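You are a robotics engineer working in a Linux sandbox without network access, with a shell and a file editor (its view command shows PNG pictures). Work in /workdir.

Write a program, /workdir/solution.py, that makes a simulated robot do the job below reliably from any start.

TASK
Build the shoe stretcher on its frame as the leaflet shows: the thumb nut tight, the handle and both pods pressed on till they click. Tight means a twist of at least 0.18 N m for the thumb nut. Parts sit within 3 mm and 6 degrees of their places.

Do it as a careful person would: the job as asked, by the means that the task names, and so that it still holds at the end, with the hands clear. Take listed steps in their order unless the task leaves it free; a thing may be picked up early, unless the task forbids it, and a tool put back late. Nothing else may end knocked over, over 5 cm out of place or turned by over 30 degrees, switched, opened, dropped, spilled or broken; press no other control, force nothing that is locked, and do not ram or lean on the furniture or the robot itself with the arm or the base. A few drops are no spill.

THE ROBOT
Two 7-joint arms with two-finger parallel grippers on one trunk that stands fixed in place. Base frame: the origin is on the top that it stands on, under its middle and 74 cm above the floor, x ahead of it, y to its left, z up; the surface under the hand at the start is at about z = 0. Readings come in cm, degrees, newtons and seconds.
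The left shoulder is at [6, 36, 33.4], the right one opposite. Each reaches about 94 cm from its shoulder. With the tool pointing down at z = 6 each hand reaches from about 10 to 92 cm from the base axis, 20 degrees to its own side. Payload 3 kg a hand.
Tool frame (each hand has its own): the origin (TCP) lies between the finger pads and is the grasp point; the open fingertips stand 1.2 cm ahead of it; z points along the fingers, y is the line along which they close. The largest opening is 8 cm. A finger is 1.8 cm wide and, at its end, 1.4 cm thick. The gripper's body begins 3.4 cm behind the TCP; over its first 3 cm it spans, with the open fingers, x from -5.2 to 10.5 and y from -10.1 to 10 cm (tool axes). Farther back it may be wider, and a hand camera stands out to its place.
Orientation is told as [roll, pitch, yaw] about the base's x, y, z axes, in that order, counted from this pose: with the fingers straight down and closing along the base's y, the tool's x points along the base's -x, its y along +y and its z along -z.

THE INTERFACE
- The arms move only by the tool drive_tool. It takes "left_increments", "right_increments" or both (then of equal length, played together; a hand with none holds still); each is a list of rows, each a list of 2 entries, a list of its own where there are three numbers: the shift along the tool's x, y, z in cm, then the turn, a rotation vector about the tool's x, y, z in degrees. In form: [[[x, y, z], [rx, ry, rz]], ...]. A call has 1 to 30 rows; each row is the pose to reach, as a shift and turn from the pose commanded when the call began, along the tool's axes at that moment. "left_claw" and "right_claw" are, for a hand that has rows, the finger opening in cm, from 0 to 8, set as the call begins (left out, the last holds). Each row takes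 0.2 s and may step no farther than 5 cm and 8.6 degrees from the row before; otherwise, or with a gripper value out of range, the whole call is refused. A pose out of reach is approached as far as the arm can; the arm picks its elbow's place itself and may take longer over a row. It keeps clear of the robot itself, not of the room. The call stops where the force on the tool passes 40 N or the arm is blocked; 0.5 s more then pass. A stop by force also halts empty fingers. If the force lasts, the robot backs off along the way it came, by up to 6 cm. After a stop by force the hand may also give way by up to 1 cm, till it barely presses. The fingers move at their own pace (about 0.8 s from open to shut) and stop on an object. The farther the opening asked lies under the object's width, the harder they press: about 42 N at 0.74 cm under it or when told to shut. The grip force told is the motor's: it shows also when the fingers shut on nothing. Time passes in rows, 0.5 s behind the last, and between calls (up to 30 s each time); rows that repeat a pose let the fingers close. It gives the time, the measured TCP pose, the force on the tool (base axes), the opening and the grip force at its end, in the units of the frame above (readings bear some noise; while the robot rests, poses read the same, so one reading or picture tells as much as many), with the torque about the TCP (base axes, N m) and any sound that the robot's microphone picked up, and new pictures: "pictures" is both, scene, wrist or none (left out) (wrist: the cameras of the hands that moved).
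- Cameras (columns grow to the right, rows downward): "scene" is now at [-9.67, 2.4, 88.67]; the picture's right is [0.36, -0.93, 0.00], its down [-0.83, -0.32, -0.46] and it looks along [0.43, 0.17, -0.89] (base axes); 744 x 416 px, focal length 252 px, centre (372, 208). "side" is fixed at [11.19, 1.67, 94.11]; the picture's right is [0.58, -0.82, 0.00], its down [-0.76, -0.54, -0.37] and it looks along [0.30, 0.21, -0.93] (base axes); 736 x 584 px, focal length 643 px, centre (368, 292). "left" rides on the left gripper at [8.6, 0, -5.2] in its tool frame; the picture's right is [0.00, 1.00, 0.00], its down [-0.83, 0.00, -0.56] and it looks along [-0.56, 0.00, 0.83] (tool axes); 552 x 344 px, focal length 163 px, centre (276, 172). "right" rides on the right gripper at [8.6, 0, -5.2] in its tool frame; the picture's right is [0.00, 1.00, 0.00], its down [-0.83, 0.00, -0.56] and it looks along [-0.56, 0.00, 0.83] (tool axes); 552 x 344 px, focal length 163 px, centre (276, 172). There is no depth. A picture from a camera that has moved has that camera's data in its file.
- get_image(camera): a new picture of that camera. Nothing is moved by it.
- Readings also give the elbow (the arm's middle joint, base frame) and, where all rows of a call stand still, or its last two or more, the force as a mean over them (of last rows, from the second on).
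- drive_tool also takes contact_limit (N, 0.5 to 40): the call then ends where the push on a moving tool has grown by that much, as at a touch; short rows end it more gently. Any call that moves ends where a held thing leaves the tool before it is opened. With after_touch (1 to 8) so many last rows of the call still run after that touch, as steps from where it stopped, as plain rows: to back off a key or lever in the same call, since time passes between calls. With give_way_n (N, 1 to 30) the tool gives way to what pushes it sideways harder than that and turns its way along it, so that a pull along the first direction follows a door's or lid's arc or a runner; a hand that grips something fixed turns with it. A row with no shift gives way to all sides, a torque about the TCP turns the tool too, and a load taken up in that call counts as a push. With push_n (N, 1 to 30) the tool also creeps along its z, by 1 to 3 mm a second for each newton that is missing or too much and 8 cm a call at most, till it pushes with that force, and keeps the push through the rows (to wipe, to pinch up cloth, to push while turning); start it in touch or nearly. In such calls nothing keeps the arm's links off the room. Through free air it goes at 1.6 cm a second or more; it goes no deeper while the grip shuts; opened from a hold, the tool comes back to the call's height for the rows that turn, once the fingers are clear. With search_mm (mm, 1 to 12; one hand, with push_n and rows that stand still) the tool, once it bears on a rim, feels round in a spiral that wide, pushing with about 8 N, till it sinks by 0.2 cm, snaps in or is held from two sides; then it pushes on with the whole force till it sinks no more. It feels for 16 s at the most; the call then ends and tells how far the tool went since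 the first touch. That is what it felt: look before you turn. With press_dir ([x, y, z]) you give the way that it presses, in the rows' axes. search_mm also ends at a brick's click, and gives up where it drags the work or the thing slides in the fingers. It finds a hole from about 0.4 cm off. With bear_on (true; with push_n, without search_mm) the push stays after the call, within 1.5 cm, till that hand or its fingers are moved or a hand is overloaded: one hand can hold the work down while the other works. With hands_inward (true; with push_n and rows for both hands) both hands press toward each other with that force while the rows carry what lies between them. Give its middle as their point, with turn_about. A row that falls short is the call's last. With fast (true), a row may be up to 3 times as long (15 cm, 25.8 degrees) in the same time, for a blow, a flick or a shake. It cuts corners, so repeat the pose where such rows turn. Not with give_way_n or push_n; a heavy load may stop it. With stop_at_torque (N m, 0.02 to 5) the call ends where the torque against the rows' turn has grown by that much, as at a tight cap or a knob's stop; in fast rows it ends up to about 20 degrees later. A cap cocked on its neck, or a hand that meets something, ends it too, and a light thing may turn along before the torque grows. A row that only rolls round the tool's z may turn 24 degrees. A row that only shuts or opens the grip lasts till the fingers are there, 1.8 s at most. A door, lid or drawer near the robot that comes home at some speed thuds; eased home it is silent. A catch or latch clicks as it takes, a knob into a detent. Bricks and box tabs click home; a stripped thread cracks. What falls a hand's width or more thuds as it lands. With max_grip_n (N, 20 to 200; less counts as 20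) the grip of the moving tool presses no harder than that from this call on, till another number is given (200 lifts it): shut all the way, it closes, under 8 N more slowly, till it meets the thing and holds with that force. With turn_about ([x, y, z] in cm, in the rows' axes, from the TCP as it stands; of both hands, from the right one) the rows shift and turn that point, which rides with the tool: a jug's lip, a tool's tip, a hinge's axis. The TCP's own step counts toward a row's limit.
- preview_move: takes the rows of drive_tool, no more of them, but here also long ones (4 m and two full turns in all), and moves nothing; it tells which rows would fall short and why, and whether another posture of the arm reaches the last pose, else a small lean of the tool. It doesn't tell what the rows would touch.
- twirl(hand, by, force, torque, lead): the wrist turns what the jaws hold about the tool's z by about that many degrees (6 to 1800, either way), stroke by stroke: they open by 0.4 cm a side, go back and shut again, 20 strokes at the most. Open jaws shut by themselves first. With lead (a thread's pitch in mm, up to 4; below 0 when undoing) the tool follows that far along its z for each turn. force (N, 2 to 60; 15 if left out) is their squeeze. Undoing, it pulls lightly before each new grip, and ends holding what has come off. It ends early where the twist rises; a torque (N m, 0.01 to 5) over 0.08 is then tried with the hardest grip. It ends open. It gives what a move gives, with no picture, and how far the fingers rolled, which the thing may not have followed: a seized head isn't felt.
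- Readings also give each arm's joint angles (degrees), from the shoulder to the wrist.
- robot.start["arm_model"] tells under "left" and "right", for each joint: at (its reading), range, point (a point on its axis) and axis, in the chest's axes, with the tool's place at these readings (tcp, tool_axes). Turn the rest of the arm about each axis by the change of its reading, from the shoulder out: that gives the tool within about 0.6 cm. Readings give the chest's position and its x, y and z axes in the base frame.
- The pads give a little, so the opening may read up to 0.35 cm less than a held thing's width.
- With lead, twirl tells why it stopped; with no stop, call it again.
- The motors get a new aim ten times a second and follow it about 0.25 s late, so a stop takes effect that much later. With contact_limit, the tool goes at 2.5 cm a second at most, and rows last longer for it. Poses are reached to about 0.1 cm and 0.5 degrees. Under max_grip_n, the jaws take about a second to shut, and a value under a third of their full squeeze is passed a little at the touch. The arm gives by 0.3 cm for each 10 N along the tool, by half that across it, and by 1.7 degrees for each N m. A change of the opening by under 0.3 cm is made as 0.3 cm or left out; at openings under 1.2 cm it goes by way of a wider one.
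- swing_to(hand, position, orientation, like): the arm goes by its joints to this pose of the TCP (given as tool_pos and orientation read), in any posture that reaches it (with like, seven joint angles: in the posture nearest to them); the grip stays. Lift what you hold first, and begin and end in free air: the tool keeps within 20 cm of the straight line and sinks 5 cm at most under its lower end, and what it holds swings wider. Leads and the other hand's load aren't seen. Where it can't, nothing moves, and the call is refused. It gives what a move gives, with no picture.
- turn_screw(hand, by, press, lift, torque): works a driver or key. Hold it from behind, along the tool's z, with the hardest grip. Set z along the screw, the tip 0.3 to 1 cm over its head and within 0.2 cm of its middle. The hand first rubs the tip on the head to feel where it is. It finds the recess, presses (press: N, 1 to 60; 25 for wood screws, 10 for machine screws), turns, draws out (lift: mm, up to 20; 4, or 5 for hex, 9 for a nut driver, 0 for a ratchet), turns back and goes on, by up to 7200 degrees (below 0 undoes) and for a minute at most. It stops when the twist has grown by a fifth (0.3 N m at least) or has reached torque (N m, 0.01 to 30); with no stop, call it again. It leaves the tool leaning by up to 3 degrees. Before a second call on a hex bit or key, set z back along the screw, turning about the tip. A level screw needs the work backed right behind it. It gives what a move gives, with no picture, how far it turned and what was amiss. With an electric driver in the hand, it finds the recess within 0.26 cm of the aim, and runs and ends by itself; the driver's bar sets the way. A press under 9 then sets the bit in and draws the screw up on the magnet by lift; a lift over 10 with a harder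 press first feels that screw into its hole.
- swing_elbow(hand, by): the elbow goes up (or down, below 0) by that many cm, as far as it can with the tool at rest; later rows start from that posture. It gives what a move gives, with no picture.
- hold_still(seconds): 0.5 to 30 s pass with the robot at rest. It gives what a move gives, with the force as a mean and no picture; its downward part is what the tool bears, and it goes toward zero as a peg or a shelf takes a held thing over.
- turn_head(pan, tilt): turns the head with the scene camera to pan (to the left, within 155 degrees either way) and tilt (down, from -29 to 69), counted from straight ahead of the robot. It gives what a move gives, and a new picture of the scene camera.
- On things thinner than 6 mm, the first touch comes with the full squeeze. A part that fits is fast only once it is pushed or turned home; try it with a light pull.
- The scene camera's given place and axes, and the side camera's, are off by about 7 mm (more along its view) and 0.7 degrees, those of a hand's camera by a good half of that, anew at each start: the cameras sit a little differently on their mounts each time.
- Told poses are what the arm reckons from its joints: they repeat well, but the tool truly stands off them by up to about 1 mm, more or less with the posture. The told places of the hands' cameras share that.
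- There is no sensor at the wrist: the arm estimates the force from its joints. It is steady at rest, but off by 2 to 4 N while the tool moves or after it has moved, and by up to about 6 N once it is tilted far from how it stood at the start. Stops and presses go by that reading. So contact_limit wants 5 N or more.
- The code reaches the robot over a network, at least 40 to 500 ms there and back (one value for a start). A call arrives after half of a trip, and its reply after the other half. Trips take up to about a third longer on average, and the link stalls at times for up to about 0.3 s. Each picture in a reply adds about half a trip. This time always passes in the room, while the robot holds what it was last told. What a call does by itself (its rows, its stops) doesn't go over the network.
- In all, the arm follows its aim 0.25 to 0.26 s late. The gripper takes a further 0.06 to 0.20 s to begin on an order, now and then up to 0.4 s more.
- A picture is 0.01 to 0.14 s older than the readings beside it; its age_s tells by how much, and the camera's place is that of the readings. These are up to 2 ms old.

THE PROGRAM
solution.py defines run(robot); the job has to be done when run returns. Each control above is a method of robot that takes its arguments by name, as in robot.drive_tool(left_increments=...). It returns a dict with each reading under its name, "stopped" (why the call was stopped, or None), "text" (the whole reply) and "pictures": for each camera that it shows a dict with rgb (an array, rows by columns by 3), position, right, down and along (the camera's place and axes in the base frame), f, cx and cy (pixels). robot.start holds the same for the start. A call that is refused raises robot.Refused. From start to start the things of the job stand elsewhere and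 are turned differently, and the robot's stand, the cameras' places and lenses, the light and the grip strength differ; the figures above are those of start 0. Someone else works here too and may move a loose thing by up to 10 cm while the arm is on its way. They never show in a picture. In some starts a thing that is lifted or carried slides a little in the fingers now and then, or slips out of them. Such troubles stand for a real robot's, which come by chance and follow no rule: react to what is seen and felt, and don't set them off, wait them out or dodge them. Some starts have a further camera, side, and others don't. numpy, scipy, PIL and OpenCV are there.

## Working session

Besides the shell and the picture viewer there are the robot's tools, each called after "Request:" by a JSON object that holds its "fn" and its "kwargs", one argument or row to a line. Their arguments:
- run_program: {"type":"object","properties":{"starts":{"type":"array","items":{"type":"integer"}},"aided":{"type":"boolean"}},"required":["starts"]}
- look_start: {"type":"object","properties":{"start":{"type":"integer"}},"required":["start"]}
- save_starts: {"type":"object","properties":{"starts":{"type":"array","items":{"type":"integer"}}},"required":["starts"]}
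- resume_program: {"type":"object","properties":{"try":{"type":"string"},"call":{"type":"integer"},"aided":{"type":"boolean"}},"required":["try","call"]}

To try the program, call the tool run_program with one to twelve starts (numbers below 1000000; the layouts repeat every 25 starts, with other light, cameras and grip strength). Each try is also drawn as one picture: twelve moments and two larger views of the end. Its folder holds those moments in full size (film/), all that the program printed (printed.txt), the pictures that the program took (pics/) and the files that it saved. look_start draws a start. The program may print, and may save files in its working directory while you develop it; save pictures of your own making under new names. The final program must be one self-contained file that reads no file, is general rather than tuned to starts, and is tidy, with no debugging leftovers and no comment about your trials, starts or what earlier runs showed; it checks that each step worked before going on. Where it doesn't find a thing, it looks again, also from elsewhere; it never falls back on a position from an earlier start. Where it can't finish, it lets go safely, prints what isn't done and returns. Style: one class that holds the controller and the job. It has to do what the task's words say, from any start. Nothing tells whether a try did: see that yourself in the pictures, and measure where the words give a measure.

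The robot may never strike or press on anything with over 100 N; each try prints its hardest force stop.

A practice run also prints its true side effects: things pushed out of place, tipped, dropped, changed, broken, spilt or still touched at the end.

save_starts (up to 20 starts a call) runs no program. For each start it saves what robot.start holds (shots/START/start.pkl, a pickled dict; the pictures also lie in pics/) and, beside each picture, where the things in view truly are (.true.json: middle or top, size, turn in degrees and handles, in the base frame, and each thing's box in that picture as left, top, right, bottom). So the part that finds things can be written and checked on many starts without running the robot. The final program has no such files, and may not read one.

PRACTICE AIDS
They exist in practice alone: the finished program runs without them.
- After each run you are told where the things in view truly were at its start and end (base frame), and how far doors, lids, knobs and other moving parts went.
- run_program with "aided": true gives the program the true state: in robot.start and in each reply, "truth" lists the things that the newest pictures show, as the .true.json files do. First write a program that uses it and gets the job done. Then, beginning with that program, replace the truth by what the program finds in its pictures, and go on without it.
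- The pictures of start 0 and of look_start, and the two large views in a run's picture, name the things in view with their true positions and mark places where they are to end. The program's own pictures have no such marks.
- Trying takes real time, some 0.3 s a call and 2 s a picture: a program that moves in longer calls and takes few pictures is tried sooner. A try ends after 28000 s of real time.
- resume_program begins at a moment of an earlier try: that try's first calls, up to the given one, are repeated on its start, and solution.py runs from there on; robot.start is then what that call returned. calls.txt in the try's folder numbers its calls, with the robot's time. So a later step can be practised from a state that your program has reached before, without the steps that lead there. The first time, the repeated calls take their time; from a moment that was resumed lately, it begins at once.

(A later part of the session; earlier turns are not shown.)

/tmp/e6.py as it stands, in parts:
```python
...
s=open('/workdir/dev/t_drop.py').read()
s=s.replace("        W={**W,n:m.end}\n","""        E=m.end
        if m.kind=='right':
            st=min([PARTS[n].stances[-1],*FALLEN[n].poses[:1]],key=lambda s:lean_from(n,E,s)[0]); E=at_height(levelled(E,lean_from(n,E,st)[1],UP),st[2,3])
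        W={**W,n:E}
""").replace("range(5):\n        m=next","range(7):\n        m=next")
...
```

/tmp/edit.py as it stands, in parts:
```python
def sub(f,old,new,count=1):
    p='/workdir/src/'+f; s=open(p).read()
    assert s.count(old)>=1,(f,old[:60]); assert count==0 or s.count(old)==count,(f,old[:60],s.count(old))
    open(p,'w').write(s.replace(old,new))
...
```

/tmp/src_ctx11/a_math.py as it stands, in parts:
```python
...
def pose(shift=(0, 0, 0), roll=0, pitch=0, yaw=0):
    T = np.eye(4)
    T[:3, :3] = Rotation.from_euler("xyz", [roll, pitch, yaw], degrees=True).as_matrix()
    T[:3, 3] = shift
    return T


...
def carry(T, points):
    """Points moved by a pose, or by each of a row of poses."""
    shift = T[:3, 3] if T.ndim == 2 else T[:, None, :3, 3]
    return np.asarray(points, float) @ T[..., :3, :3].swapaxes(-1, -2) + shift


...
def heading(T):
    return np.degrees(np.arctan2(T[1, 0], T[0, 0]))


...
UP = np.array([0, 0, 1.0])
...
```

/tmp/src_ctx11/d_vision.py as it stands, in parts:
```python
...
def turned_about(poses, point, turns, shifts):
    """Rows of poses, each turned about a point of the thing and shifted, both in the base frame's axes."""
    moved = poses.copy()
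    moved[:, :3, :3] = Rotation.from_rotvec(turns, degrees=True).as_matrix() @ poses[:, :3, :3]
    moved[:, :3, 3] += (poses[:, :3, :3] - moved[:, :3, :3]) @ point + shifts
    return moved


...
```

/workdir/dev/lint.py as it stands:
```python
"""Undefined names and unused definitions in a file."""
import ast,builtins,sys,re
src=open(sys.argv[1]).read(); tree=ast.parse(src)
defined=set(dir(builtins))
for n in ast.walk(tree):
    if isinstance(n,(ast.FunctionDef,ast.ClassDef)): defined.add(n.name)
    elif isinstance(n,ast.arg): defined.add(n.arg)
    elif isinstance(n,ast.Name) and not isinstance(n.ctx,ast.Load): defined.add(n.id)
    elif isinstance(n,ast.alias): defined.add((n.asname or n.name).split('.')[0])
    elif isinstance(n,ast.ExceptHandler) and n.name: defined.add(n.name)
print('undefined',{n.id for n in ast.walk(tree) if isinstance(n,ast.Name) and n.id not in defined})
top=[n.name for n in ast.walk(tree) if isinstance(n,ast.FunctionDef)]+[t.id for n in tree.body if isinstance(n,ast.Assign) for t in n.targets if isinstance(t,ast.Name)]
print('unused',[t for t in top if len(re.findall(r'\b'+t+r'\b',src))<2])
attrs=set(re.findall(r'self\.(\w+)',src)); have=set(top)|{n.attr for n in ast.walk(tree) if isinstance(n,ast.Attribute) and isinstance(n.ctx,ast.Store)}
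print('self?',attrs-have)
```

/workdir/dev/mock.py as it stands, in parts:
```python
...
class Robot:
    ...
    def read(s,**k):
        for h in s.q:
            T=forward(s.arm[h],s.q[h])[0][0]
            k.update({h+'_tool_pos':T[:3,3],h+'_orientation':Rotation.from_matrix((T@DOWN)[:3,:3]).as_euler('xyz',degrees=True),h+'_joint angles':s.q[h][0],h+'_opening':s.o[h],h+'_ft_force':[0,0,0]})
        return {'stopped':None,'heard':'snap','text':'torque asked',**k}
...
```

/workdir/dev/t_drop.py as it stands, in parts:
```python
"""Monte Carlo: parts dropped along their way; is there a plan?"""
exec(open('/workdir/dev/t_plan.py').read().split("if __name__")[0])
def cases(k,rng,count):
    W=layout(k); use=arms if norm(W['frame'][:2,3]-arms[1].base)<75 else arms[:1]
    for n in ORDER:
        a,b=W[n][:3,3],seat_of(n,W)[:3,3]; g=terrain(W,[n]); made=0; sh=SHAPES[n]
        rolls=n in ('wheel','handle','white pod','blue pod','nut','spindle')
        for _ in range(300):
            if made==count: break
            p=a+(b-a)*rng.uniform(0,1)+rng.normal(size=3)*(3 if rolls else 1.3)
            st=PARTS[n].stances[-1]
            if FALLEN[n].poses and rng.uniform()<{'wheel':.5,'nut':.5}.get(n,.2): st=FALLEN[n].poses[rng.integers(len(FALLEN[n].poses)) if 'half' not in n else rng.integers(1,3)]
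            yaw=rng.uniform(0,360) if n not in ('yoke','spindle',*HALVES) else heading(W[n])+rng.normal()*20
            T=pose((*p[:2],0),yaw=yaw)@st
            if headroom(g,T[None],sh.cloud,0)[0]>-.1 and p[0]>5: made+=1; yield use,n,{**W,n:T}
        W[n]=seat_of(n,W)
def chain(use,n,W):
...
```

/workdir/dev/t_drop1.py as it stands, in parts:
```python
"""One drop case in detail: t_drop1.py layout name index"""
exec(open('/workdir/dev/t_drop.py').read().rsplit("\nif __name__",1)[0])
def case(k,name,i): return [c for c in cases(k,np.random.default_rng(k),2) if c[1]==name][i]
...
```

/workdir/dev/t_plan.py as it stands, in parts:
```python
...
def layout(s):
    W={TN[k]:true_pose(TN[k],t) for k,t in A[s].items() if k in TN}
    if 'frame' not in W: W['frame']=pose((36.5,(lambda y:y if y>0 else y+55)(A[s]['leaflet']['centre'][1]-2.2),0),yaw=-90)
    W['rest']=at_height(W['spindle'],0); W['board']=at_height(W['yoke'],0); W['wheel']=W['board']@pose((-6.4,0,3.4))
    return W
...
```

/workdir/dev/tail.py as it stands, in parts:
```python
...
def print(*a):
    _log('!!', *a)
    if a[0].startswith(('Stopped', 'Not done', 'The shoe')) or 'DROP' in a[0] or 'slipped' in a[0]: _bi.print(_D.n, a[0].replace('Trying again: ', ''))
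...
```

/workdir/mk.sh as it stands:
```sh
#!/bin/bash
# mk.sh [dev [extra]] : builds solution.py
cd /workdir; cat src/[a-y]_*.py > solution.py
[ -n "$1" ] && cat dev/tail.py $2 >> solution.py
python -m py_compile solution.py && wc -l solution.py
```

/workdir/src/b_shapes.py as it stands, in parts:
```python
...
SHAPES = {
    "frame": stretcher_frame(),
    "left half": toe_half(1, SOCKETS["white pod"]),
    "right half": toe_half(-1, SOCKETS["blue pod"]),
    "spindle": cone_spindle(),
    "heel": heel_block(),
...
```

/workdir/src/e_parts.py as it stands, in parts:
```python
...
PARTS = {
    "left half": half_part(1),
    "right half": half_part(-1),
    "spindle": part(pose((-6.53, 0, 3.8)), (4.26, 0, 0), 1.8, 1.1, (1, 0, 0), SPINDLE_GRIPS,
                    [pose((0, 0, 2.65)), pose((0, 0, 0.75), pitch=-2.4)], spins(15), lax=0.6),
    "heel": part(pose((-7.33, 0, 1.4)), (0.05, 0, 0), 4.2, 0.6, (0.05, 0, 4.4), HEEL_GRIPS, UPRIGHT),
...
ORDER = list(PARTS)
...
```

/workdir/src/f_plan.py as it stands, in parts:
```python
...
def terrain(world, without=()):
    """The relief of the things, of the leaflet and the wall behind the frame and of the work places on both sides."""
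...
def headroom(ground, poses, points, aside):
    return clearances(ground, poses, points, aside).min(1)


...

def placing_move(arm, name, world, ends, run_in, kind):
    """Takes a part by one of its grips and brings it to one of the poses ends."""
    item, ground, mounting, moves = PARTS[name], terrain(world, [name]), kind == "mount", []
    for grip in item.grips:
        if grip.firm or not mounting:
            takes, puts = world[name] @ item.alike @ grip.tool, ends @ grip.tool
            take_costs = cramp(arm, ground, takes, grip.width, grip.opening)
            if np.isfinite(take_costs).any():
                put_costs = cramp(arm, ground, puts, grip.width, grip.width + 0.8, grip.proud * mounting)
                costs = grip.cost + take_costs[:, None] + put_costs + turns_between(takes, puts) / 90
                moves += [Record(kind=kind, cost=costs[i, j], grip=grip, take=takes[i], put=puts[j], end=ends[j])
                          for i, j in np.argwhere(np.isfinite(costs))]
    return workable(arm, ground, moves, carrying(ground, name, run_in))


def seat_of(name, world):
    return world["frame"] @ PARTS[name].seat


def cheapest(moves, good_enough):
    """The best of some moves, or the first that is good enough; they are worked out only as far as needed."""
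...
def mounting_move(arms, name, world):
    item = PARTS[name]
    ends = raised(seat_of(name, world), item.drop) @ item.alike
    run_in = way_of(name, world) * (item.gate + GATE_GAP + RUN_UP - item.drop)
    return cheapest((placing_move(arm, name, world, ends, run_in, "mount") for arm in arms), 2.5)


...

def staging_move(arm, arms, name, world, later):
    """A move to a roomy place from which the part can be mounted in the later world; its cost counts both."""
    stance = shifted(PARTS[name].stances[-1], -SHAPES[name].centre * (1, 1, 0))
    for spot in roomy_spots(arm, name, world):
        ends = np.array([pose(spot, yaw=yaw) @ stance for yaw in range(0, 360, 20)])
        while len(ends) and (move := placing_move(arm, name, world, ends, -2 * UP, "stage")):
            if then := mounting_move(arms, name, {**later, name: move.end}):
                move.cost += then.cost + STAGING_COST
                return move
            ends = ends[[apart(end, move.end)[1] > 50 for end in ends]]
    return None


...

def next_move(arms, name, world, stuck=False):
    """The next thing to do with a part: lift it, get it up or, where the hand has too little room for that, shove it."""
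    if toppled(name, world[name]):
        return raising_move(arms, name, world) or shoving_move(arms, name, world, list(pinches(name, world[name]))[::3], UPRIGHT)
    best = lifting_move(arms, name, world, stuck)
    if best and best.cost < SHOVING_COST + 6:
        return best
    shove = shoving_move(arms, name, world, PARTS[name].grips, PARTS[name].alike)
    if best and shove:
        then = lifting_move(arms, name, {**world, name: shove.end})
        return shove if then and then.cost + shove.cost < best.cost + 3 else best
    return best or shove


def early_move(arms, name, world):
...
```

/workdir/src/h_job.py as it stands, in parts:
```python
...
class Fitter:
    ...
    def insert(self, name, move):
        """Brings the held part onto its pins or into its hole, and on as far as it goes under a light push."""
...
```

```bash
cd /workdir; export OMP_NUM_THREADS=1; python - <<'EOF'
import sys; sys.path.insert(0,'/tmp')
from edit import *
sub('f_plan.py','''def placing_move(arm, name, world, ends, run_in, kind):
    """Takes a part by one of its grips and brings it to one of the poses ends."""
    item, ground, mounting, moves = PARTS[name], terrain(world, [name]), kind == "mount", []
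    for grip in item.grips:
''','''def placing_move(arm, name, world, grips, ends, run_in, kind):
    """Takes a part by one of some grips and brings it to one of the poses ends."""
    item, ground, mounting, moves = PARTS[name], terrain(world, [name]), kind == "mount", []
    for grip in grips:
''')
sub('f_plan.py','''placing_move(arm, name, world, ends, run_in, "mount")''','''placing_move(arm, name, world, item.grips, ends, run_in, "mount")''')
sub('f_plan.py','''def staging_move(arm, arms, name, world, later):''','''def staging_move(arm, arms, name, world, later, grips=None):''')
sub('f_plan.py','''placing_move(arm, name, world, ends, -2 * UP, "stage")''','''placing_move(arm, name, world, grips or PARTS[name].grips, ends, -2 * UP, "stage")''')
sub('f_plan.py','''def next_move(arms, name, world, stuck=False):''','''def makeshift_move(arms, name, world):
    """Gets a part out of a nook by a grip that is a little askew or off its middle."""
    up, grips = PARTS[name].stances[-1][2, :3], []
    for grip, shift, turn in product(PARTS[name].grips, (-0.35, 0, 0.35), (-5, 0, 5)):
        tool = turned_about(grip.tool[None], np.zeros(3), [turn * up], shift * np.cross(grip.tool[:3, 1], up))[0]
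        grips.append(Record(**{**vars(grip), "tool": tool, "holds": inv(tool), "play": 0.7,
                               "cost": grip.cost + 4 * abs(shift) + abs(turn) / 5}))
    return cheapest((staging_move(arm, arms, name, world, world, grips) for arm in arms), np.inf)


def next_move(arms, name, world, stuck=False):''')
sub('f_plan.py','''    return best or shove

''','''    return best or shove or makeshift_move(arms, name, world)

''')
EOF
cat > dev/t_nook.py <<'EOF'
"""Small parts that lie right against the assembly, a board or the leaflet; is there a plan?"""
exec(open('/workdir/dev/t_drop.py').read().split("if __name__")[0])
rng=np.random.default_rng(int(sys.argv[1])); bad=[]
for c in range(int(sys.argv[2])):
    k=int(rng.integers(25)); W=layout(k); use=arms if norm(W['frame'][:2,3]-arms[1].base)<75 else arms[:1]
    n=rng.choice(['nut','white pod','blue pod'],p=[.3,.35,.35])
    for o in ORDER[:ORDER.index(n)]: W[o]=seat_of(o,W)
    g=terrain(W,[n]); sh=SHAPES[n]
    while True:
        p=W['frame'][:2,3]+rng.uniform((-9,-14),(20,12)); T=pose((*p,0),yaw=rng.uniform(0,360))@PARTS[n].stances[-1]
        if headroom(g,T[None],sh.cloud,0)[0]>-.1 and headroom(g,T[None],sh.cloud,.5)[0]<-.1: break
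    W[n]=T; t=time.time(); ok,o=chain(use,n,W)
    print(k,n,carry(inv(W['frame']),carry(T,sh.centre)).round(1)[:2],'hd %.0f'%heading(T),'OK ' if ok else 'BAD',o,'%.0fs'%(time.time()-t),flush=True)
    if not ok: bad.append((k,n,W)); pickle.dump(bad,open('/tmp/nook%s.pk'%sys.argv[1],'wb'))
EOF
sed -i 's/for n,f in .*/for n,f in ((301,next_move),):/' dev/t_617.py; (timeout 1100 python dev/t_nook.py 1 20 > /tmp/nook1.txt 2>&1 &) ; python dev/t_617.py;  (timeout 1000 python dev/t_nook.py 2 20 > /tmp/nook2.txt 2>&1 &); sleep 420; cat /tmp/nook?.txt
```

```text
301 [31.92 11.45  0.8 ] left stage c22.0 take [31.6  11.58  1.57] 0,15,179 put [19.16  7.01  1.57] 0,15,-160 o3.1 [19.5   7.01  0.8 ] 43s
Traceback (most recent call last):
  File "/workdir/dev/t_nook.py", line 2, in <module>
    exec(open('/workdir/dev/t_drop.py').read().split("if __name__")[0])
    ~~~~^^^^^^^^^^^^^^^^^^^^^^^^^^^^^^^^^^^^^^^^^^^^^^^^^^^^^^^^^^^^^^^
  File "<string>", line 2
    exec(open('/workdir/dev/t_plan.py').read().split("
                                                     ^
SyntaxError: unterminated string literal (detected at line 2)
Traceback (most recent call last):
  File "/workdir/dev/t_nook.py", line 2, in <module>
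    exec(open('/workdir/dev/t_drop.py').read().split("if __name__")[0])
    ~~~~^^^^^^^^^^^^^^^^^^^^^^^^^^^^^^^^^^^^^^^^^^^^^^^^^^^^^^^^^^^^^^^
  File "<string>", line 2
    exec(open('/workdir/dev/t_plan.py').read().split("
                                                     ^
SyntaxError: unterminated string literal (detected at line 2)
```

```bash
cd /workdir; export OMP_NUM_THREADS=1; sed -i '2s/.*/exec(open("\/workdir\/dev\/t_drop.py").read().split("\\nif __name__")[0])/' dev/t_nook.py; (timeout 560 python dev/t_nook.py 1 20 > /tmp/nook1.txt 2>&1 &  timeout 560 python dev/t_nook.py 2 20 > /tmp/nook2.txt 2>&1; wait); cat /tmp/nook?.txt
```

```text
11 blue pod [-10.7  -4.8] hd 112 OK  st19 mo4  67s
12 white pod [-7.3 -4.7] hd -114 OK  sh23 st12 mo4  87s
18 nut [-9.3  5. ] hd 152 OK  st7 mo0  2s
19 white pod [ 0.7 -4.5] hd 52 OK  sh22 mo5  36s
17 nut [12.8 -5.1] hd 63 OK  mo0  0s
17 nut [ 5.8 16.7] hd 8 OK  st10 mo0  4s
14 nut [-2.4 -6.3] hd -138 OK  st13 mo0  29s
20 nut [3.  5.5] hd -153 OK  st13 mo0  23s
11 white pod [-5.7 -4.4] hd 113 OK  sh22 st10 mo5  56s
24 white pod [-9.5 16.8] hd -35 OK  st16 mo4  16s
17 white pod [ 8.6 16.6] hd -158 OK  st25 mo13  217s
20 nut [-4.   4.7] hd 39 OK  sh17 mo1  33s
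6 nut [-0.9 12.8] hd -138 OK  st7 mo0  2s
4 blue pod [-7.3  4.5] hd 42 OK  sh17 mo2  22s
12 blue pod [-1.3  4.6] hd -134 OK  sh20 mo1  40s
9 blue pod [-11.    7.5] hd -104 OK  st10 mo1  11s
17 blue pod [-2.2 -7.7] hd 177 OK  st14 mo1  87s
3 white pod [ 4.5 12.9] hd -124 OK  st19 mo8  91s
6 nut [ 0.4 -7.5] hd 93 OK  st11 mo0  14s
9 nut [ 4.1 10.9] hd 141 OK  st7 mo0  2s
10 blue pod [-3.1  5. ] hd -164 OK  mo4  1s
0 white pod [ 8.7 17. ] hd 80 OK  st23 mo10  72s
7 blue pod [ 2.6 16.6] hd -135 OK  st11 mo2  11s
12 nut [-10.   -4.7] hd -127 OK  sh15 mo0  32s
6 nut [ 2.5 12.6] hd 17 OK  st6 mo0  2s
13 nut [-3.3 15.3] hd 30 OK  mo6  1s
```

```bash
cd /workdir; ./mk.sh; python dev/lint.py solution.py; ./mk.sh dev; cp -r src /tmp/src_ctx12a
```

```text
2021 solution.py
undefined set()
unused ['__init__']
self? set()
2079 solution.py
```

Request:
{"fn": "run_program", "kwargs": {
  "starts": [617,609,622,623,624,626,627,628,638,639,640,645]
}}

```text
start 617: the program ran to its end; ended at 1130 s after 430 calls; force stops 0; side effects: none; picture: runs/042_start617/film.png
truly, at the start (base frame, cm): left toe half middle [49.6, -4.6, 2.2], turned -104.0 degrees; right toe half middle [25.7, 1.6, 2.2], turned -97.0 degrees; heel block middle [39.1, 33.7, 2.2], turned 124.0 degrees; cone spindle middle [27.0, 22.1, 2.6], turned 99.0 degrees; knurled wheel middle [49.3, 27.6, 3.4], turned 93.0 degrees; yoke plate middle [49.6, 21.2, 1.8], turned -87.0 degrees; thumb nut middle [54.0, 43.0, 0.7], turned 42.0 degrees; stretcher handle middle [24.8, 35.6, 2.6], turned 99.0 degrees; white bunion pod middle [41.4, 26.9, 0.8], turned 137.0 degrees; blue bunion pod middle [31.4, 9.3, 0.8], turned 120.0 degrees; leaflet middle [64.6, 12.0, 13.3], turned -90.0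 degrees; green strap middle [43.5, 56.5, 0.4]; green strap end middle [33.7, 56.6, 0.6], turned -90.0 degrees; red strap end middle [35.6, 62.6, 0.6], turned -90.0 degrees; red strap middle [43.5, 62.6, 0.4]; green strap end middle [53.3, 56.6, 0.6], turned -90.0 degrees
truly, at the end (base frame, cm): left toe half middle [38.7, 3.3, 3.6], turned -90.0 degrees; right toe half middle [34.2, 3.3, 3.6], turned -90.0 degrees; heel block middle [36.4, 17.0, 3.6], turned -90.0 degrees; cone spindle middle [36.4, 16.1, 3.8], turned 180.0 degrees; knurled wheel middle [36.4, 21.9, 3.7], turned 0.0 degrees; yoke plate middle [36.5, 6.6, 5.9], turned -89.0 degrees; thumb nut middle [36.4, 5.6, 6.8], turned -10.0 degrees; stretcher handle middle [36.4, 25.3, 3.8], turned 180.0 degrees; white bunion pod middle [38.9, 2.4, 4.3], turned -77.0 degrees; blue bunion pod middle [34.0, 1.4, 4.0], turned -159.0 degrees; stretcher frame middle [36.4, 9.7, 4.0], turned -90.0 degrees; fittings board middle [49.8, 17.6, 1.0], turned -87.0 degrees; pale lift middle [36.4, -23.0, 0.4], turned -95.0 degrees; dark lift middle [27.5, -22.9, 0.4], turned -83.0 degrees; spindle rest middle [26.4, 25.6, 1.2], turned -80.0 degrees; leaflet middle [64.6, 12.0, 13.3], turned -90.0 degrees
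97 the right half slipped out of the fingers.
430 The shoe stretcher is built.

start 609: the program ran to its end; ended at 720 s after 314 calls; force stops 0; side effects: none; picture: runs/042_start609/film.png
truly, at the start (base frame, cm): left toe half middle [44.4, -8.6, 2.2], turned -75.0 degrees; right toe half middle [25.7, -10.9, 2.2], turned -111.0 degrees; heel block middle [10.2, 10.8, 2.2], turned -41.0 degrees; cone spindle middle [26.6, 19.9, 2.6], turned 82.0 degrees; knurled wheel middle [47.5, 29.1, 3.4], turned 97.0 degrees; yoke plate middle [48.2, 22.8, 1.8], turned -83.0 degrees; thumb nut middle [47.0, 2.7, 0.7], turned 126.0 degrees; stretcher handle middle [28.5, 33.5, 2.6], turned 82.0 degrees; white bunion pod middle [13.1, 0.7, 0.8], turned -123.0 degrees; blue bunion pod middle [50.0, 35.7, 0.8], turned 9.0 degrees; leaflet middle [64.6, 12.0, 13.3], turned -90.0 degrees; fittings board middle [48.7, 19.1, 1.0], turned -83.0 degrees; spindle rest middle [27.1, 23.5, 1.2], turned -98.0 degrees; stretcher frame middle [36.5, 9.8, 4.0], turned -90.0 degrees; wing nut middle [52.3, -25.2, 1.2], turned -90.0 degrees; rubber top piece middle [45.0, -23.0, 0.4], turned -80.0 degrees
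truly, at the end (base frame, cm): left toe half middle [38.8, 3.3, 3.6], turned -90.0 degrees; right toe half middle [34.2, 3.3, 3.6], turned -90.0 degrees; heel block middle [36.5, 16.9, 3.6], turned -90.0 degrees; cone spindle middle [36.6, 16.0, 3.8], turned 0.0 degrees; knurled wheel middle [36.6, 22.0, 3.7], turned 0.0 degrees; yoke plate middle [36.5, 6.6, 5.9], turned -90.0 degrees; thumb nut middle [36.5, 5.5, 6.8], turned 47.0 degrees; stretcher handle middle [36.7, 25.3, 3.8], turned 0.0 degrees; white bunion pod middle [38.9, 2.3, 4.3], turned -63.0 degrees; blue bunion pod middle [34.0, 1.4, 4.0], turned -138.0 degrees; stretcher frame middle [36.5, 9.7, 4.0], turned -90.0 degrees; fittings board middle [48.7, 19.1, 1.0], turned -83.0 degrees; spindle rest middle [27.2, 23.5, 1.2], turned -98.0 degrees; pale lift middle [36.3, -23.0, 0.4], turned -95.0 degrees; dark lift middle [27.5, -22.9, 0.4], turned -83.0 degrees; leaflet middle [64.6, 12.0, 13.3], turned -90.0 degrees
314 The shoe stretcher is built.

start 622: the program ran to its end; ended at 980 s after 363 calls; force stops 0; side effects: none; picture: runs/042_start622/film.png
truly, at the start (base frame, cm): left toe half middle [49.1, -10.3, 2.2], turned -105.0 degrees; right toe half middle [23.9, -6.3, 2.2], turned -86.0 degrees; heel block middle [46.9, 38.0, 2.2], turned 0.0 degrees; cone spindle middle [26.6, 22.2, 2.6], turned 98.0 degrees; knurled wheel middle [47.5, 27.8, 3.4], turned 91.0 degrees; yoke plate middle [47.6, 21.4, 1.8], turned -89.0 degrees; thumb nut middle [20.7, 5.8, 0.7], turned -39.0 degrees; stretcher handle middle [24.7, 35.8, 2.6], turned 98.0 degrees; white bunion pod middle [32.9, -11.7, 0.8], turned -36.0 degrees; blue bunion pod middle [41.6, 18.3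, 0.8], turned 116.0 degrees; leaflet middle [64.6, 12.0, 13.3], turned -90.0 degrees; green strap end middle [53.3, 56.6, 0.6], turned -90.0 degrees; green strap middle [43.5, 56.5, 0.4]; red strap end middle [51.4, 62.6, 0.6], turned -90.0 degrees; red strap middle [43.5, 62.6, 0.4]; wing nut middle [52.3, -25.1, 1.2], turned -90.0 degrees
truly, at the end (base frame, cm): left toe half middle [38.8, 3.3, 3.6], turned -90.0 degrees; right toe half middle [34.2, 3.3, 3.6], turned -90.0 degrees; heel block middle [36.5, 17.0, 3.6], turned -90.0 degrees; cone spindle middle [36.6, 16.1, 3.8], turned 0.0 degrees; knurled wheel middle [36.6, 22.0, 3.7], turned 0.0 degrees; yoke plate middle [36.5, 6.5, 5.9], turned -90.0 degrees; thumb nut middle [36.5, 5.5, 6.8], turned -97.0 degrees; stretcher handle middle [36.6, 25.3, 3.8], turned 179.0 degrees; white bunion pod middle [39.0, 2.3, 4.3], turned -68.0 degrees; blue bunion pod middle [34.0, 1.3, 4.0], turned 121.0 degrees; stretcher frame middle [36.5, 9.7, 4.0], turned -90.0 degrees; fittings board middle [47.5, 18.1, 1.0], turned -90.0 degrees; pale lift middle [36.4, -23.0, 0.4], turned -95.0 degrees; dark lift middle [27.5, -22.9, 0.4], turned -83.0 degrees; leaflet middle [64.6, 12.0, 13.3], turned -90.0 degrees; spindle rest middle [26.0, 25.7, 1.2], turned -82.0 degrees
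45 the left half slipped out of the fingers.
363 The shoe stretcher is built.

start 623: the program ran to its end; ended at 908 s after 398 calls; force stops 0; side effects: none; picture: runs/042_start623/film.png
truly, at the start (base frame, cm): left toe half middle [51.5, -0.5, 2.2], turned -88.0 degrees; right toe half middle [29.1, 0.9, 2.2], turned -84.0 degrees; heel block middle [36.2, 40.9, 2.2], turned 44.0 degrees; cone spindle middle [22.9, 20.9, 2.6], turned 104.0 degrees; knurled wheel middle [45.7, 33.7, 3.4], turned 92.0 degrees; yoke plate middle [45.9, 27.4, 1.8], turned -88.0 degrees; thumb nut middle [33.2, 49.8, 0.7], turned 44.0 degrees; stretcher handle middle [19.5, 34.2, 2.6], turned 104.0 degrees; white bunion pod middle [30.4, 30.0, 0.8], turned -79.0 degrees; blue bunion pod middle [37.5, -4.5, 0.8], turned 110.0 degrees; leaflet middle [64.6, 17.0, 13.3], turned -90.0 degrees; green strap middle [43.5, 61.5, 0.4]; green strap end middle [33.7, 61.6, 0.6], turned -90.0 degrees; green strap end middle [53.3, 61.6, 0.6], turned -90.0 degrees; red strap middle [43.5, 67.6, 0.4]; red strap end middle [35.6, 67.6, 0.6], turned -90.0 degrees
truly, at the end (base frame, cm): left toe half middle [38.7, 8.3, 3.6], turned -90.0 degrees; right toe half middle [34.2, 8.4, 3.6], turned -90.0 degrees; heel block middle [36.4, 22.0, 3.6], turned -90.0 degrees; cone spindle middle [36.4, 21.1, 3.8], turned 1.0 degrees; knurled wheel middle [36.3, 27.0, 3.7], turned 1.0 degrees; yoke plate middle [36.4, 11.6, 5.9], turned -90.0 degrees; thumb nut middle [36.4, 10.6, 6.8], turned 8.0 degrees; stretcher handle middle [36.3, 30.4, 3.8], turned -180.0 degrees; white bunion pod middle [38.9, 7.4, 4.3], turned -64.0 degrees; blue bunion pod middle [34.0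, 6.4, 4.0], turned -155.0 degrees; stretcher frame middle [36.4, 14.7, 4.0], turned -90.0 degrees; fittings board middle [46.0, 23.7, 1.0], turned -88.0 degrees; spindle rest middle [22.0, 24.3, 1.2], turned -75.0 degrees; pale lift middle [36.4, -18.0, 0.4], turned -95.0 degrees; dark lift middle [27.5, -17.9, 0.4], turned -83.0 degrees; leaflet middle [64.6, 17.0, 13.3], turned -90.0 degrees
181 the heel slipped out of the fingers.
398 The shoe stretcher is built.

start 624: the program ran to its end; ended at 892 s after 366 calls; force stops 1, the hardest at 40 N; side effects: none; picture: runs/042_start624/film.png
truly, at the start (base frame, cm): left toe half middle [52.3, 25.9, 2.2], turned -90.0 degrees; right toe half middle [30.2, 20.9, 2.2], turned -90.0 degrees; heel block middle [10.4, 65.6, 2.2], turned 64.0 degrees; cone spindle middle [20.9, 44.4, 2.6], turned 96.0 degrees; knurled wheel middle [47.2, 57.5, 3.4], turned 98.0 degrees; yoke plate middle [48.0, 51.2, 1.8], turned -82.0 degrees; thumb nut middle [38.0, 66.0, 0.7], turned 145.0 degrees; stretcher handle middle [19.4, 58.0, 2.6], turned 96.0 degrees; white bunion pod middle [27.4, 54.7, 0.8], turned -3.0 degrees; blue bunion pod middle [43.7, 15.9, 0.8], turned 30.0 degrees; leaflet middle [64.6, -13.0, 13.3], turned -90.0 degrees; wing nut middle [52.3, 4.9, 1.2], turned -90.0 degrees; rubber top piece middle [44.9, 7.0, 0.4], turned -80.0 degrees; pressure bar middle [52.3, -13.0, 1.6], turned -90.0 degrees; bar rest middle [49.0, -13.0, 0.6], turned -90.0 degrees; wooden caul middle [46.2, -13.0, 1.8], turned -90.0 degrees
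truly, at the end (base frame, cm): left toe half middle [38.7, 33.3, 3.6], turned -90.0 degrees; right toe half middle [34.2, 33.3, 3.6], turned -90.0 degrees; heel block middle [36.5, 47.0, 3.6], turned -90.0 degrees; cone spindle middle [36.5, 46.1, 3.8], turned 179.0 degrees; knurled wheel middle [36.5, 51.9, 3.7], turned 0.0 degrees; yoke plate middle [36.4, 36.6, 5.9], turned -90.0 degrees; thumb nut middle [36.4, 35.5, 6.8], turned 114.0 degrees; stretcher handle middle [36.5, 55.3, 3.8], turned 177.0 degrees; white bunion pod middle [38.9, 32.3, 4.3], turned -80.0 degrees; blue bunion pod middle [33.9, 31.3, 4.0], turned 78.0 degrees; stretcher frame middle [36.5, 39.7, 4.0], turned -90.0 degrees; leaflet middle [64.6, 42.0, 13.3], turned -90.0 degrees; fittings board middle [48.5, 47.6, 1.0], turned -82.0 degrees; rubber top piece middle [44.9, 7.0, 0.4], turned -80.0 degrees; pale lift middle [36.3, 7.0, 0.4], turned -95.0 degrees; wing nut middle [52.3, 4.9, 1.2], turned -90.0 degrees
61 the left half slipped out of the fingers.
366 The shoe stretcher is built.

start 626: the program ran to its end; ended at 780 s after 290 calls; force stops 0; side effects: none; picture: runs/042_start626/film.png
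truly, at the start (base frame, cm): left toe half middle [46.1, 3.6, 2.2], turned -88.0 degrees; right toe half middle [23.9, 3.3, 2.2], turned -97.0 degrees; heel block middle [38.8, 43.5, 2.2], turned -154.0 degrees; cone spindle middle [27.8, 25.8, 2.6], turned 88.0 degrees; knurled wheel middle [49.8, 35.5, 3.4], turned 148.0 degrees; yoke plate middle [49.9, 29.2, 1.8], turned -89.0 degrees; thumb nut middle [46.7, 15.4, 1.1], turned 96.0 degrees; stretcher handle middle [28.2, 39.5, 2.6], turned 88.0 degrees; white bunion pod middle [29.6, 9.7, 0.8], turned -5.0 degrees; blue bunion pod middle [36.8, -6.9, 0.8], turned 134.0 degrees; leaflet middle [64.6, 17.0, 13.3], turned -90.0 degrees; green strap end middle [33.7, 61.6, 0.6], turned -90.0 degrees; green strap middle [43.5, 61.5, 0.4]; spindle rest middle [27.9, 29.3, 1.2], turned -92.0 degrees; stretcher frame middle [36.5, 14.8, 4.0], turned -90.0 degrees; fittings board middle [50.0, 25.5, 1.0], turned -89.0 degrees
truly, at the end (base frame, cm): left toe half middle [38.7, 8.2, 3.6], turned -90.0 degrees; right toe half middle [34.2, 8.3, 3.6], turned -91.0 degrees; heel block middle [36.5, 21.9, 3.6], turned -90.0 degrees; cone spindle middle [36.5, 21.0, 3.8], turned 179.0 degrees; knurled wheel middle [36.5, 26.9, 3.7], turned 0.0 degrees; yoke plate middle [36.5, 11.6, 5.9], turned -90.0 degrees; thumb nut middle [36.5, 10.5, 6.8], turned 15.0 degrees; stretcher handle middle [36.5, 30.3, 3.8], turned 179.0 degrees; white bunion pod middle [38.9, 7.3, 4.3], turned -100.0 degrees; blue bunion pod middle [34.0, 6.4, 4.0], turned -132.0 degrees; stretcher frame middle [36.5, 14.7, 4.0], turned -90.0 degrees; spindle rest middle [27.9, 29.3, 1.2], turned -92.0 degrees; pale lift middle [36.4, -18.0,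 0.4], turned -95.0 degrees; dark lift middle [27.5, -17.9, 0.4], turned -83.0 degrees; fittings board middle [50.0, 25.5, 1.0], turned -89.0 degrees; leaflet middle [64.6, 17.0, 13.3], turned -90.0 degrees
290 The shoe stretcher is built.

start 627: the program ran to its end; ended at 936 s after 381 calls; force stops 1, the hardest at 43 N; side effects: none; picture: runs/042_start627/film.png
truly, at the start (base frame, cm): left toe half middle [44.9, -10.6, 2.2], turned -79.0 degrees; right toe half middle [21.5, -8.0, 2.2], turned -98.0 degrees; heel block middle [48.1, 39.9, 2.2], turned 6.0 degrees; cone spindle middle [24.2, 20.3, 2.6], turned 87.0 degrees; knurled wheel middle [45.2, 29.8, 3.4], turned 97.0 degrees; yoke plate middle [45.9, 23.5, 1.8], turned -83.0 degrees; thumb nut middle [28.9, 1.7, 0.7], turned -125.0 degrees; stretcher handle middle [24.8, 34.0, 2.6], turned 87.0 degrees; white bunion pod middle [27.6, 20.5, 0.8], turned -11.0 degrees; blue bunion pod middle [31.3, -8.0, 0.8], turned 84.0 degrees; leaflet middle [64.6, 12.0, 13.3], turned -90.0 degrees; green strap middle [43.5, 56.5, 0.4]; green strap end middle [33.7, 56.6, 0.6], turned -90.0 degrees; fittings board middle [46.4, 19.9, 1.0], turned -83.0 degrees; green strap end middle [53.3, 56.6, 0.6], turned -90.0 degrees; red strap middle [43.5, 62.6, 0.4]
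truly, at the end (base frame, cm): left toe half middle [38.8, 3.3, 3.6], turned -90.0 degrees; right toe half middle [34.2, 3.3, 3.6], turned -90.0 degrees; heel block middle [36.4, 17.0, 3.6], turned -89.0 degrees; cone spindle middle [36.4, 16.1, 3.8], turned -180.0 degrees; knurled wheel middle [36.4, 21.9, 3.7], turned 179.0 degrees; yoke plate middle [36.5, 6.6, 5.9], turned -90.0 degrees; thumb nut middle [36.4, 5.5, 6.8], turned 169.0 degrees; stretcher handle middle [36.3, 25.3, 3.8], turned -180.0 degrees; white bunion pod middle [39.0, 2.4, 4.3], turned -25.0 degrees; blue bunion pod middle [34.0, 1.4, 4.0], turned -158.0 degrees; stretcher frame middle [36.4, 9.7, 4.0], turned -90.0 degrees; fittings board middle [46.4, 19.9, 1.0], turned -83.0 degrees; pale lift middle [36.3, -23.0, 0.4], turned -95.0 degrees; dark lift middle [27.5, -22.9, 0.4], turned -83.0 degrees; spindle rest middle [24.4, 24.2, 1.2], turned -93.0 degrees; leaflet middle [64.6, 12.0, 13.3], turned -90.0 degrees
381 The shoe stretcher is built.

start 628: the program ran to its end; ended at 1017 s after 332 calls; force stops 0; side effects: none; picture: runs/042_start628/film.png
truly, at the start (base frame, cm): left toe half middle [52.3, -4.1, 2.2], turned -90.0 degrees; right toe half middle [23.6, -4.7, 2.2], turned -85.0 degrees; heel block middle [40.3, 37.7, 2.2], turned 172.0 degrees; cone spindle middle [28.0, 24.7, 2.6], turned 88.0 degrees; knurled wheel middle [47.0, 28.8, 3.4], turned 94.0 degrees; yoke plate middle [47.5, 22.5, 1.8], turned -86.0 degrees; thumb nut middle [11.3, 18.3, 0.7], turned -21.0 degrees; stretcher handle middle [28.6, 38.5, 2.6], turned 88.0 degrees; white bunion pod middle [15.5, 10.6, 0.8], turned -41.0 degrees; blue bunion pod middle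 [40.4, -9.7, 0.8], turned -120.0 degrees; leaflet middle [64.6, 12.0, 13.3], turned -90.0 degrees; fittings board middle [47.8, 18.8, 1.0], turned -86.0 degrees; green strap middle [43.5, 56.5, 0.4]; stretcher frame middle [36.5, 9.8, 4.0], turned -90.0 degrees; green strap end middle [33.7, 56.6, 0.6], turned -90.0 degrees; red strap middle [43.5, 62.6, 0.4]
truly, at the end (base frame, cm): left toe half middle [38.8, 3.5, 3.6], turned -90.0 degrees; right toe half middle [34.2, 3.5, 3.6], turned -90.0 degrees; heel block middle [36.4, 17.1, 3.6], turned -90.0 degrees; cone spindle middle [36.5, 16.2, 3.8], turned 0.0 degrees; knurled wheel middle [36.4, 22.0, 3.7], turned 1.0 degrees; yoke plate middle [36.5, 6.7, 5.9], turned -89.0 degrees; thumb nut middle [36.5, 5.7, 6.8], turned -109.0 degrees; stretcher handle middle [36.4, 25.5, 3.8], turned 2.0 degrees; white bunion pod middle [38.9, 2.5, 4.3], turned -65.0 degrees; blue bunion pod middle [34.0, 1.5, 4.0], turned -151.0 degrees; stretcher frame middle [36.5, 9.8, 4.0], turned -90.0 degrees; fittings board middle [47.8, 18.8, 1.0], turned -86.0 degrees; pale lift middle [36.4, -23.0, 0.4], turned -95.0 degrees; dark lift middle [27.5, -22.9, 0.4], turned -83.0 degrees; leaflet middle [64.6, 12.0, 13.3], turned -90.0 degrees; rubber top piece middle [45.0, -23.0, 0.4], turned -80.0 degrees
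332 The shoe stretcher is built.

start 638: the program ran to its end; ended at 875 s after 365 calls; force stops 0; side effects: none; picture: runs/042_start638/film.png
truly, at the start (base frame, cm): left toe half middle [43.1, -5.1, 2.2], turned -90.0 degrees; right toe half middle [19.9, -4.6, 2.2], turned -100.0 degrees; heel block middle [34.6, 28.9, 2.2], turned -138.0 degrees; cone spindle middle [17.4, 14.8, 2.6], turned 66.0 degrees; knurled wheel middle [43.6, 33.3, 3.4], turned 101.0 degrees; yoke plate middle [44.8, 27.1, 1.8], turned -79.0 degrees; thumb nut middle [41.5, 40.4, 0.7], turned -81.0 degrees; stretcher handle middle [23.1, 27.3, 2.6], turned 66.0 degrees; white bunion pod middle [54.4, 36.0, 0.8], turned 7.0 degrees; blue bunion pod middle [62.1, 38.3, 0.8], turned -135.0 degrees; leaflet middle [64.6, 12.0, 13.3], turned -90.0 degrees; green strap end middle [33.7, 56.6, 0.6], turned -90.0 degrees; green strap middle [43.5, 56.5, 0.4]; red strap end middle [35.6, 62.6, 0.6], turned -90.0 degrees; red strap middle [43.5, 62.6, 0.4]; green strap end middle [53.3, 56.6, 0.6], turned -90.0 degrees
truly, at the end (base frame, cm): left toe half middle [38.7, 3.3, 3.6], turned -90.0 degrees; right toe half middle [34.2, 3.3, 3.6], turned -90.0 degrees; heel block middle [36.4, 17.0, 3.6], turned -90.0 degrees; cone spindle middle [36.4, 16.0, 3.8], turned -180.0 degrees; knurled wheel middle [36.4, 21.9, 3.7], turned 180.0 degrees; yoke plate middle [36.4, 6.6, 5.9], turned -90.0 degrees; thumb nut middle [36.4, 5.5, 6.8], turned -127.0 degrees; stretcher handle middle [36.3, 25.3, 3.8], turned -180.0 degrees; white bunion pod middle [38.9, 2.3, 4.3], turned -60.0 degrees; blue bunion pod middle [34.0, 1.3, 4.0], turned -148.0 degrees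; stretcher frame middle [36.4, 9.7, 4.0], turned -90.0 degrees; spindle rest middle [18.9, 18.0, 1.2], turned -114.0 degrees; pale lift middle [36.4, -23.0, 0.4], turned -95.0 degrees; dark lift middle [27.5, -22.9, 0.4], turned -83.0 degrees; fittings board middle [45.5, 23.5, 1.0], turned -79.0 degrees; leaflet middle [64.6, 12.0, 13.3], turned -90.0 degrees
365 The shoe stretcher is built.

start 639: the program ran to its end; ended at 964 s after 358 calls; force stops 0; side effects: none; picture: runs/042_start639/film.png
truly, at the start (base frame, cm): left toe half middle [48.3, -4.2, 2.2], turned -77.0 degrees; right toe half middle [17.5, 2.8, 2.2], turned -78.0 degrees; heel block middle [52.6, 43.9, 2.2], turned -37.0 degrees; cone spindle middle [25.4, 19.8, 2.6], turned 89.0 degrees; knurled wheel middle [49.2, 34.2, 3.4], turned 79.0 degrees; yoke plate middle [48.0, 28.0, 1.8], turned -101.0 degrees; thumb nut middle [46.3, 8.3, 0.7], turned -88.0 degrees; stretcher handle middle [25.8, 33.6, 2.6], turned 89.0 degrees; white bunion pod middle [31.8, 15.1, 0.8], turned -134.0 degrees; blue bunion pod middle [12.4, 13.9, 0.8], turned -59.0 degrees; green strap end middle [53.3, 61.6, 0.6], turned -90.0 degrees; green strap middle [43.5, 61.5, 0.4]; leaflet middle [64.6, 17.0, 13.3], turned -90.0 degrees; red strap end middle [51.4, 67.6, 0.6], turned -90.0 degrees; fittings board middle [47.2, 24.4, 1.0], turned -101.0 degrees; red strap middle [43.5, 67.6, 0.4]
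truly, at the end (base frame, cm): left toe half middle [38.7, 8.3, 3.6], turned -90.0 degrees; right toe half middle [34.2, 8.3, 3.6], turned -90.0 degrees; heel block middle [36.5, 22.0, 3.6], turned -89.0 degrees; cone spindle middle [36.4, 21.1, 3.8], turned -180.0 degrees; knurled wheel middle [36.4, 27.0, 3.7], turned 0.0 degrees; yoke plate middle [36.4, 11.6, 5.9], turned -90.0 degrees; thumb nut middle [36.4, 10.6, 6.8], turned -117.0 degrees; stretcher handle middle [36.4, 30.4, 3.8], turned -180.0 degrees; white bunion pod middle [38.9, 7.4, 4.3], turned -81.0 degrees; blue bunion pod middle [34.0, 6.4, 4.0], turned -145.0 degrees; stretcher frame middle [36.4, 14.8, 4.0], turned -90.0 degrees; spindle rest middle [25.5, 23.4, 1.2], turned -91.0 degrees; fittings board middle [47.3, 24.4, 1.0], turned -102.0 degrees; pale lift middle [36.4, -18.0, 0.4], turned -95.0 degrees; dark lift middle [27.5, -17.9, 0.4], turned -83.0 degrees; leaflet middle [64.6, 17.0, 13.3], turned -90.0 degrees
189 the yoke slipped out of the fingers.
358 The shoe stretcher is built.

start 640: the program ran to its end; ended at 985 s after 417 calls; force stops 0; side effects: none; picture: runs/042_start640/film.png
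truly, at the start (base frame, cm): left toe half middle [48.2, -9.7, 2.2], turned -90.0 degrees; right toe half middle [22.0, -6.8, 2.2], turned -89.0 degrees; heel block middle [34.5, 35.5, 2.2], turned -118.0 degrees; cone spindle middle [22.2, 14.1, 2.6], turned 98.0 degrees; knurled wheel middle [48.5, 28.5, 3.4], turned 90.0 degrees; yoke plate middle [48.5, 22.2, 1.8], turned -90.0 degrees; thumb nut middle [30.3, 3.2, 0.7], turned -25.0 degrees; stretcher handle middle [20.3, 27.7, 2.6], turned 98.0 degrees; white bunion pod middle [52.5, 16.1, 0.8], turned 149.0 degrees; blue bunion pod middle [37.7, 26.5, 0.8], turned 154.0 degrees; leaflet middle [64.6, 12.0, 13.3], turned -90.0 degrees; wing nut middle [52.3, -25.1, 1.2], turned -90.0 degrees; rubber top piece middle [45.0, -23.0, 0.4], turned -80.0 degrees; stretcher frame middle [36.5, 9.8, 4.0], turned -90.0 degrees; fittings board middle [48.5, 18.5, 1.0], turned -90.0 degrees; pale lift middle [36.4, -23.0, 0.4], turned -95.0 degrees
truly, at the end (base frame, cm): left toe half middle [38.7, 3.3, 3.6], turned -90.0 degrees; right toe half middle [34.2, 3.3, 3.6], turned -90.0 degrees; heel block middle [36.5, 17.0, 3.6], turned -90.0 degrees; cone spindle middle [36.5, 16.0, 3.8], turned 180.0 degrees; knurled wheel middle [36.5, 21.9, 3.7], turned 0.0 degrees; yoke plate middle [36.5, 6.6, 5.9], turned -90.0 degrees; thumb nut middle [36.4, 5.5, 6.8], turned 145.0 degrees; stretcher handle middle [36.5, 25.3, 3.8], turned 180.0 degrees; white bunion pod middle [38.9, 2.3, 4.3], turned -155.0 degrees; blue bunion pod middle [34.0, 1.3, 4.0], turned -139.0 degrees; stretcher frame middle [36.4, 9.7, 4.0], turned -90.0 degrees; spindle rest middle [21.7, 17.7, 1.2], turned -82.0 degrees; fittings board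 middle [48.4, 18.5, 1.0], turned -90.0 degrees; pale lift middle [36.4, -23.0, 0.4], turned -95.0 degrees; dark lift middle [27.5, -22.9, 0.4], turned -83.0 degrees; leaflet middle [64.6, 12.0, 13.3], turned -90.0 degrees
47 the white pod slipped out of the fingers.
103 the left half slipped out of the fingers.
276 the nut slipped out of the fingers.
417 The shoe stretcher is built.

start 645: the program ran to its end; ended at 812 s after 304 calls; force stops 0; side effects: none; picture: runs/042_start645/film.png
truly, at the start (base frame, cm): left toe half middle [49.8, 15.0, 2.2], turned -96.0 degrees; right toe half middle [15.1, 20.7, 2.2], turned -82.0 degrees; heel block middle [37.7, 53.1, 2.2], turned 73.0 degrees; cone spindle middle [22.1, 39.4, 2.6], turned 96.0 degrees; knurled wheel middle [49.0, 48.0, 3.4], turned 92.0 degrees; yoke plate middle [49.2, 41.6, 1.8], turned -88.0 degrees; thumb nut middle [34.8, 8.5, 0.7], turned -17.0 degrees; stretcher handle middle [20.7, 53.0, 2.6], turned 96.0 degrees; white bunion pod middle [21.3, 61.0, 0.8], turned -31.0 degrees; blue bunion pod middle [49.3, 55.3, 0.8], turned -52.0 degrees; wing nut middle [52.3, -5.1, 1.2], turned -90.0 degrees; green strap end middle [33.7, 76.6, 0.6], turned -90.0 degrees; rubber top piece middle [45.0, -3.0, 0.4], turned -80.0 degrees; red strap end middle [35.6, 82.6, 0.6], turned -90.0 degrees; leaflet middle [64.6, 32.0, 13.3], turned -90.0 degrees; leaflet middle [64.6, -23.0, 13.3], turned -90.0 degrees
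truly, at the end (base frame, cm): left toe half middle [38.7, 23.3, 3.6], turned -90.0 degrees; right toe half middle [34.1, 23.3, 3.6], turned -90.0 degrees; heel block middle [36.4, 37.0, 3.6], turned -90.0 degrees; cone spindle middle [36.4, 36.1, 3.8], turned -180.0 degrees; knurled wheel middle [36.4, 42.0, 3.7], turned 0.0 degrees; yoke plate middle [36.4, 26.6, 5.9], turned -90.0 degrees; thumb nut middle [36.4, 25.6, 6.8], turned -66.0 degrees; stretcher handle middle [36.4, 45.3, 3.8], turned 179.0 degrees; white bunion pod middle [38.9, 22.3, 4.3], turned -76.0 degrees; blue bunion pod middle [33.9, 21.3, 4.0], turned -115.0 degrees; stretcher frame middle [36.4, 29.7, 4.0], turned -90.0 degrees; leaflet middle [64.6, 32.0, 13.3], turned -90.0 degrees; pale lift middle [36.3, -3.0, 0.4], turned -95.0 degrees; rubber top piece middle [45.0, -3.0, 0.4], turned -80.0 degrees; fittings board middle [49.3, 38.0, 1.0], turned -89.0 degrees; dark lift middle [27.5, -2.9, 0.4], turned -83.0 degrees
304 The shoe stretcher is built.
```

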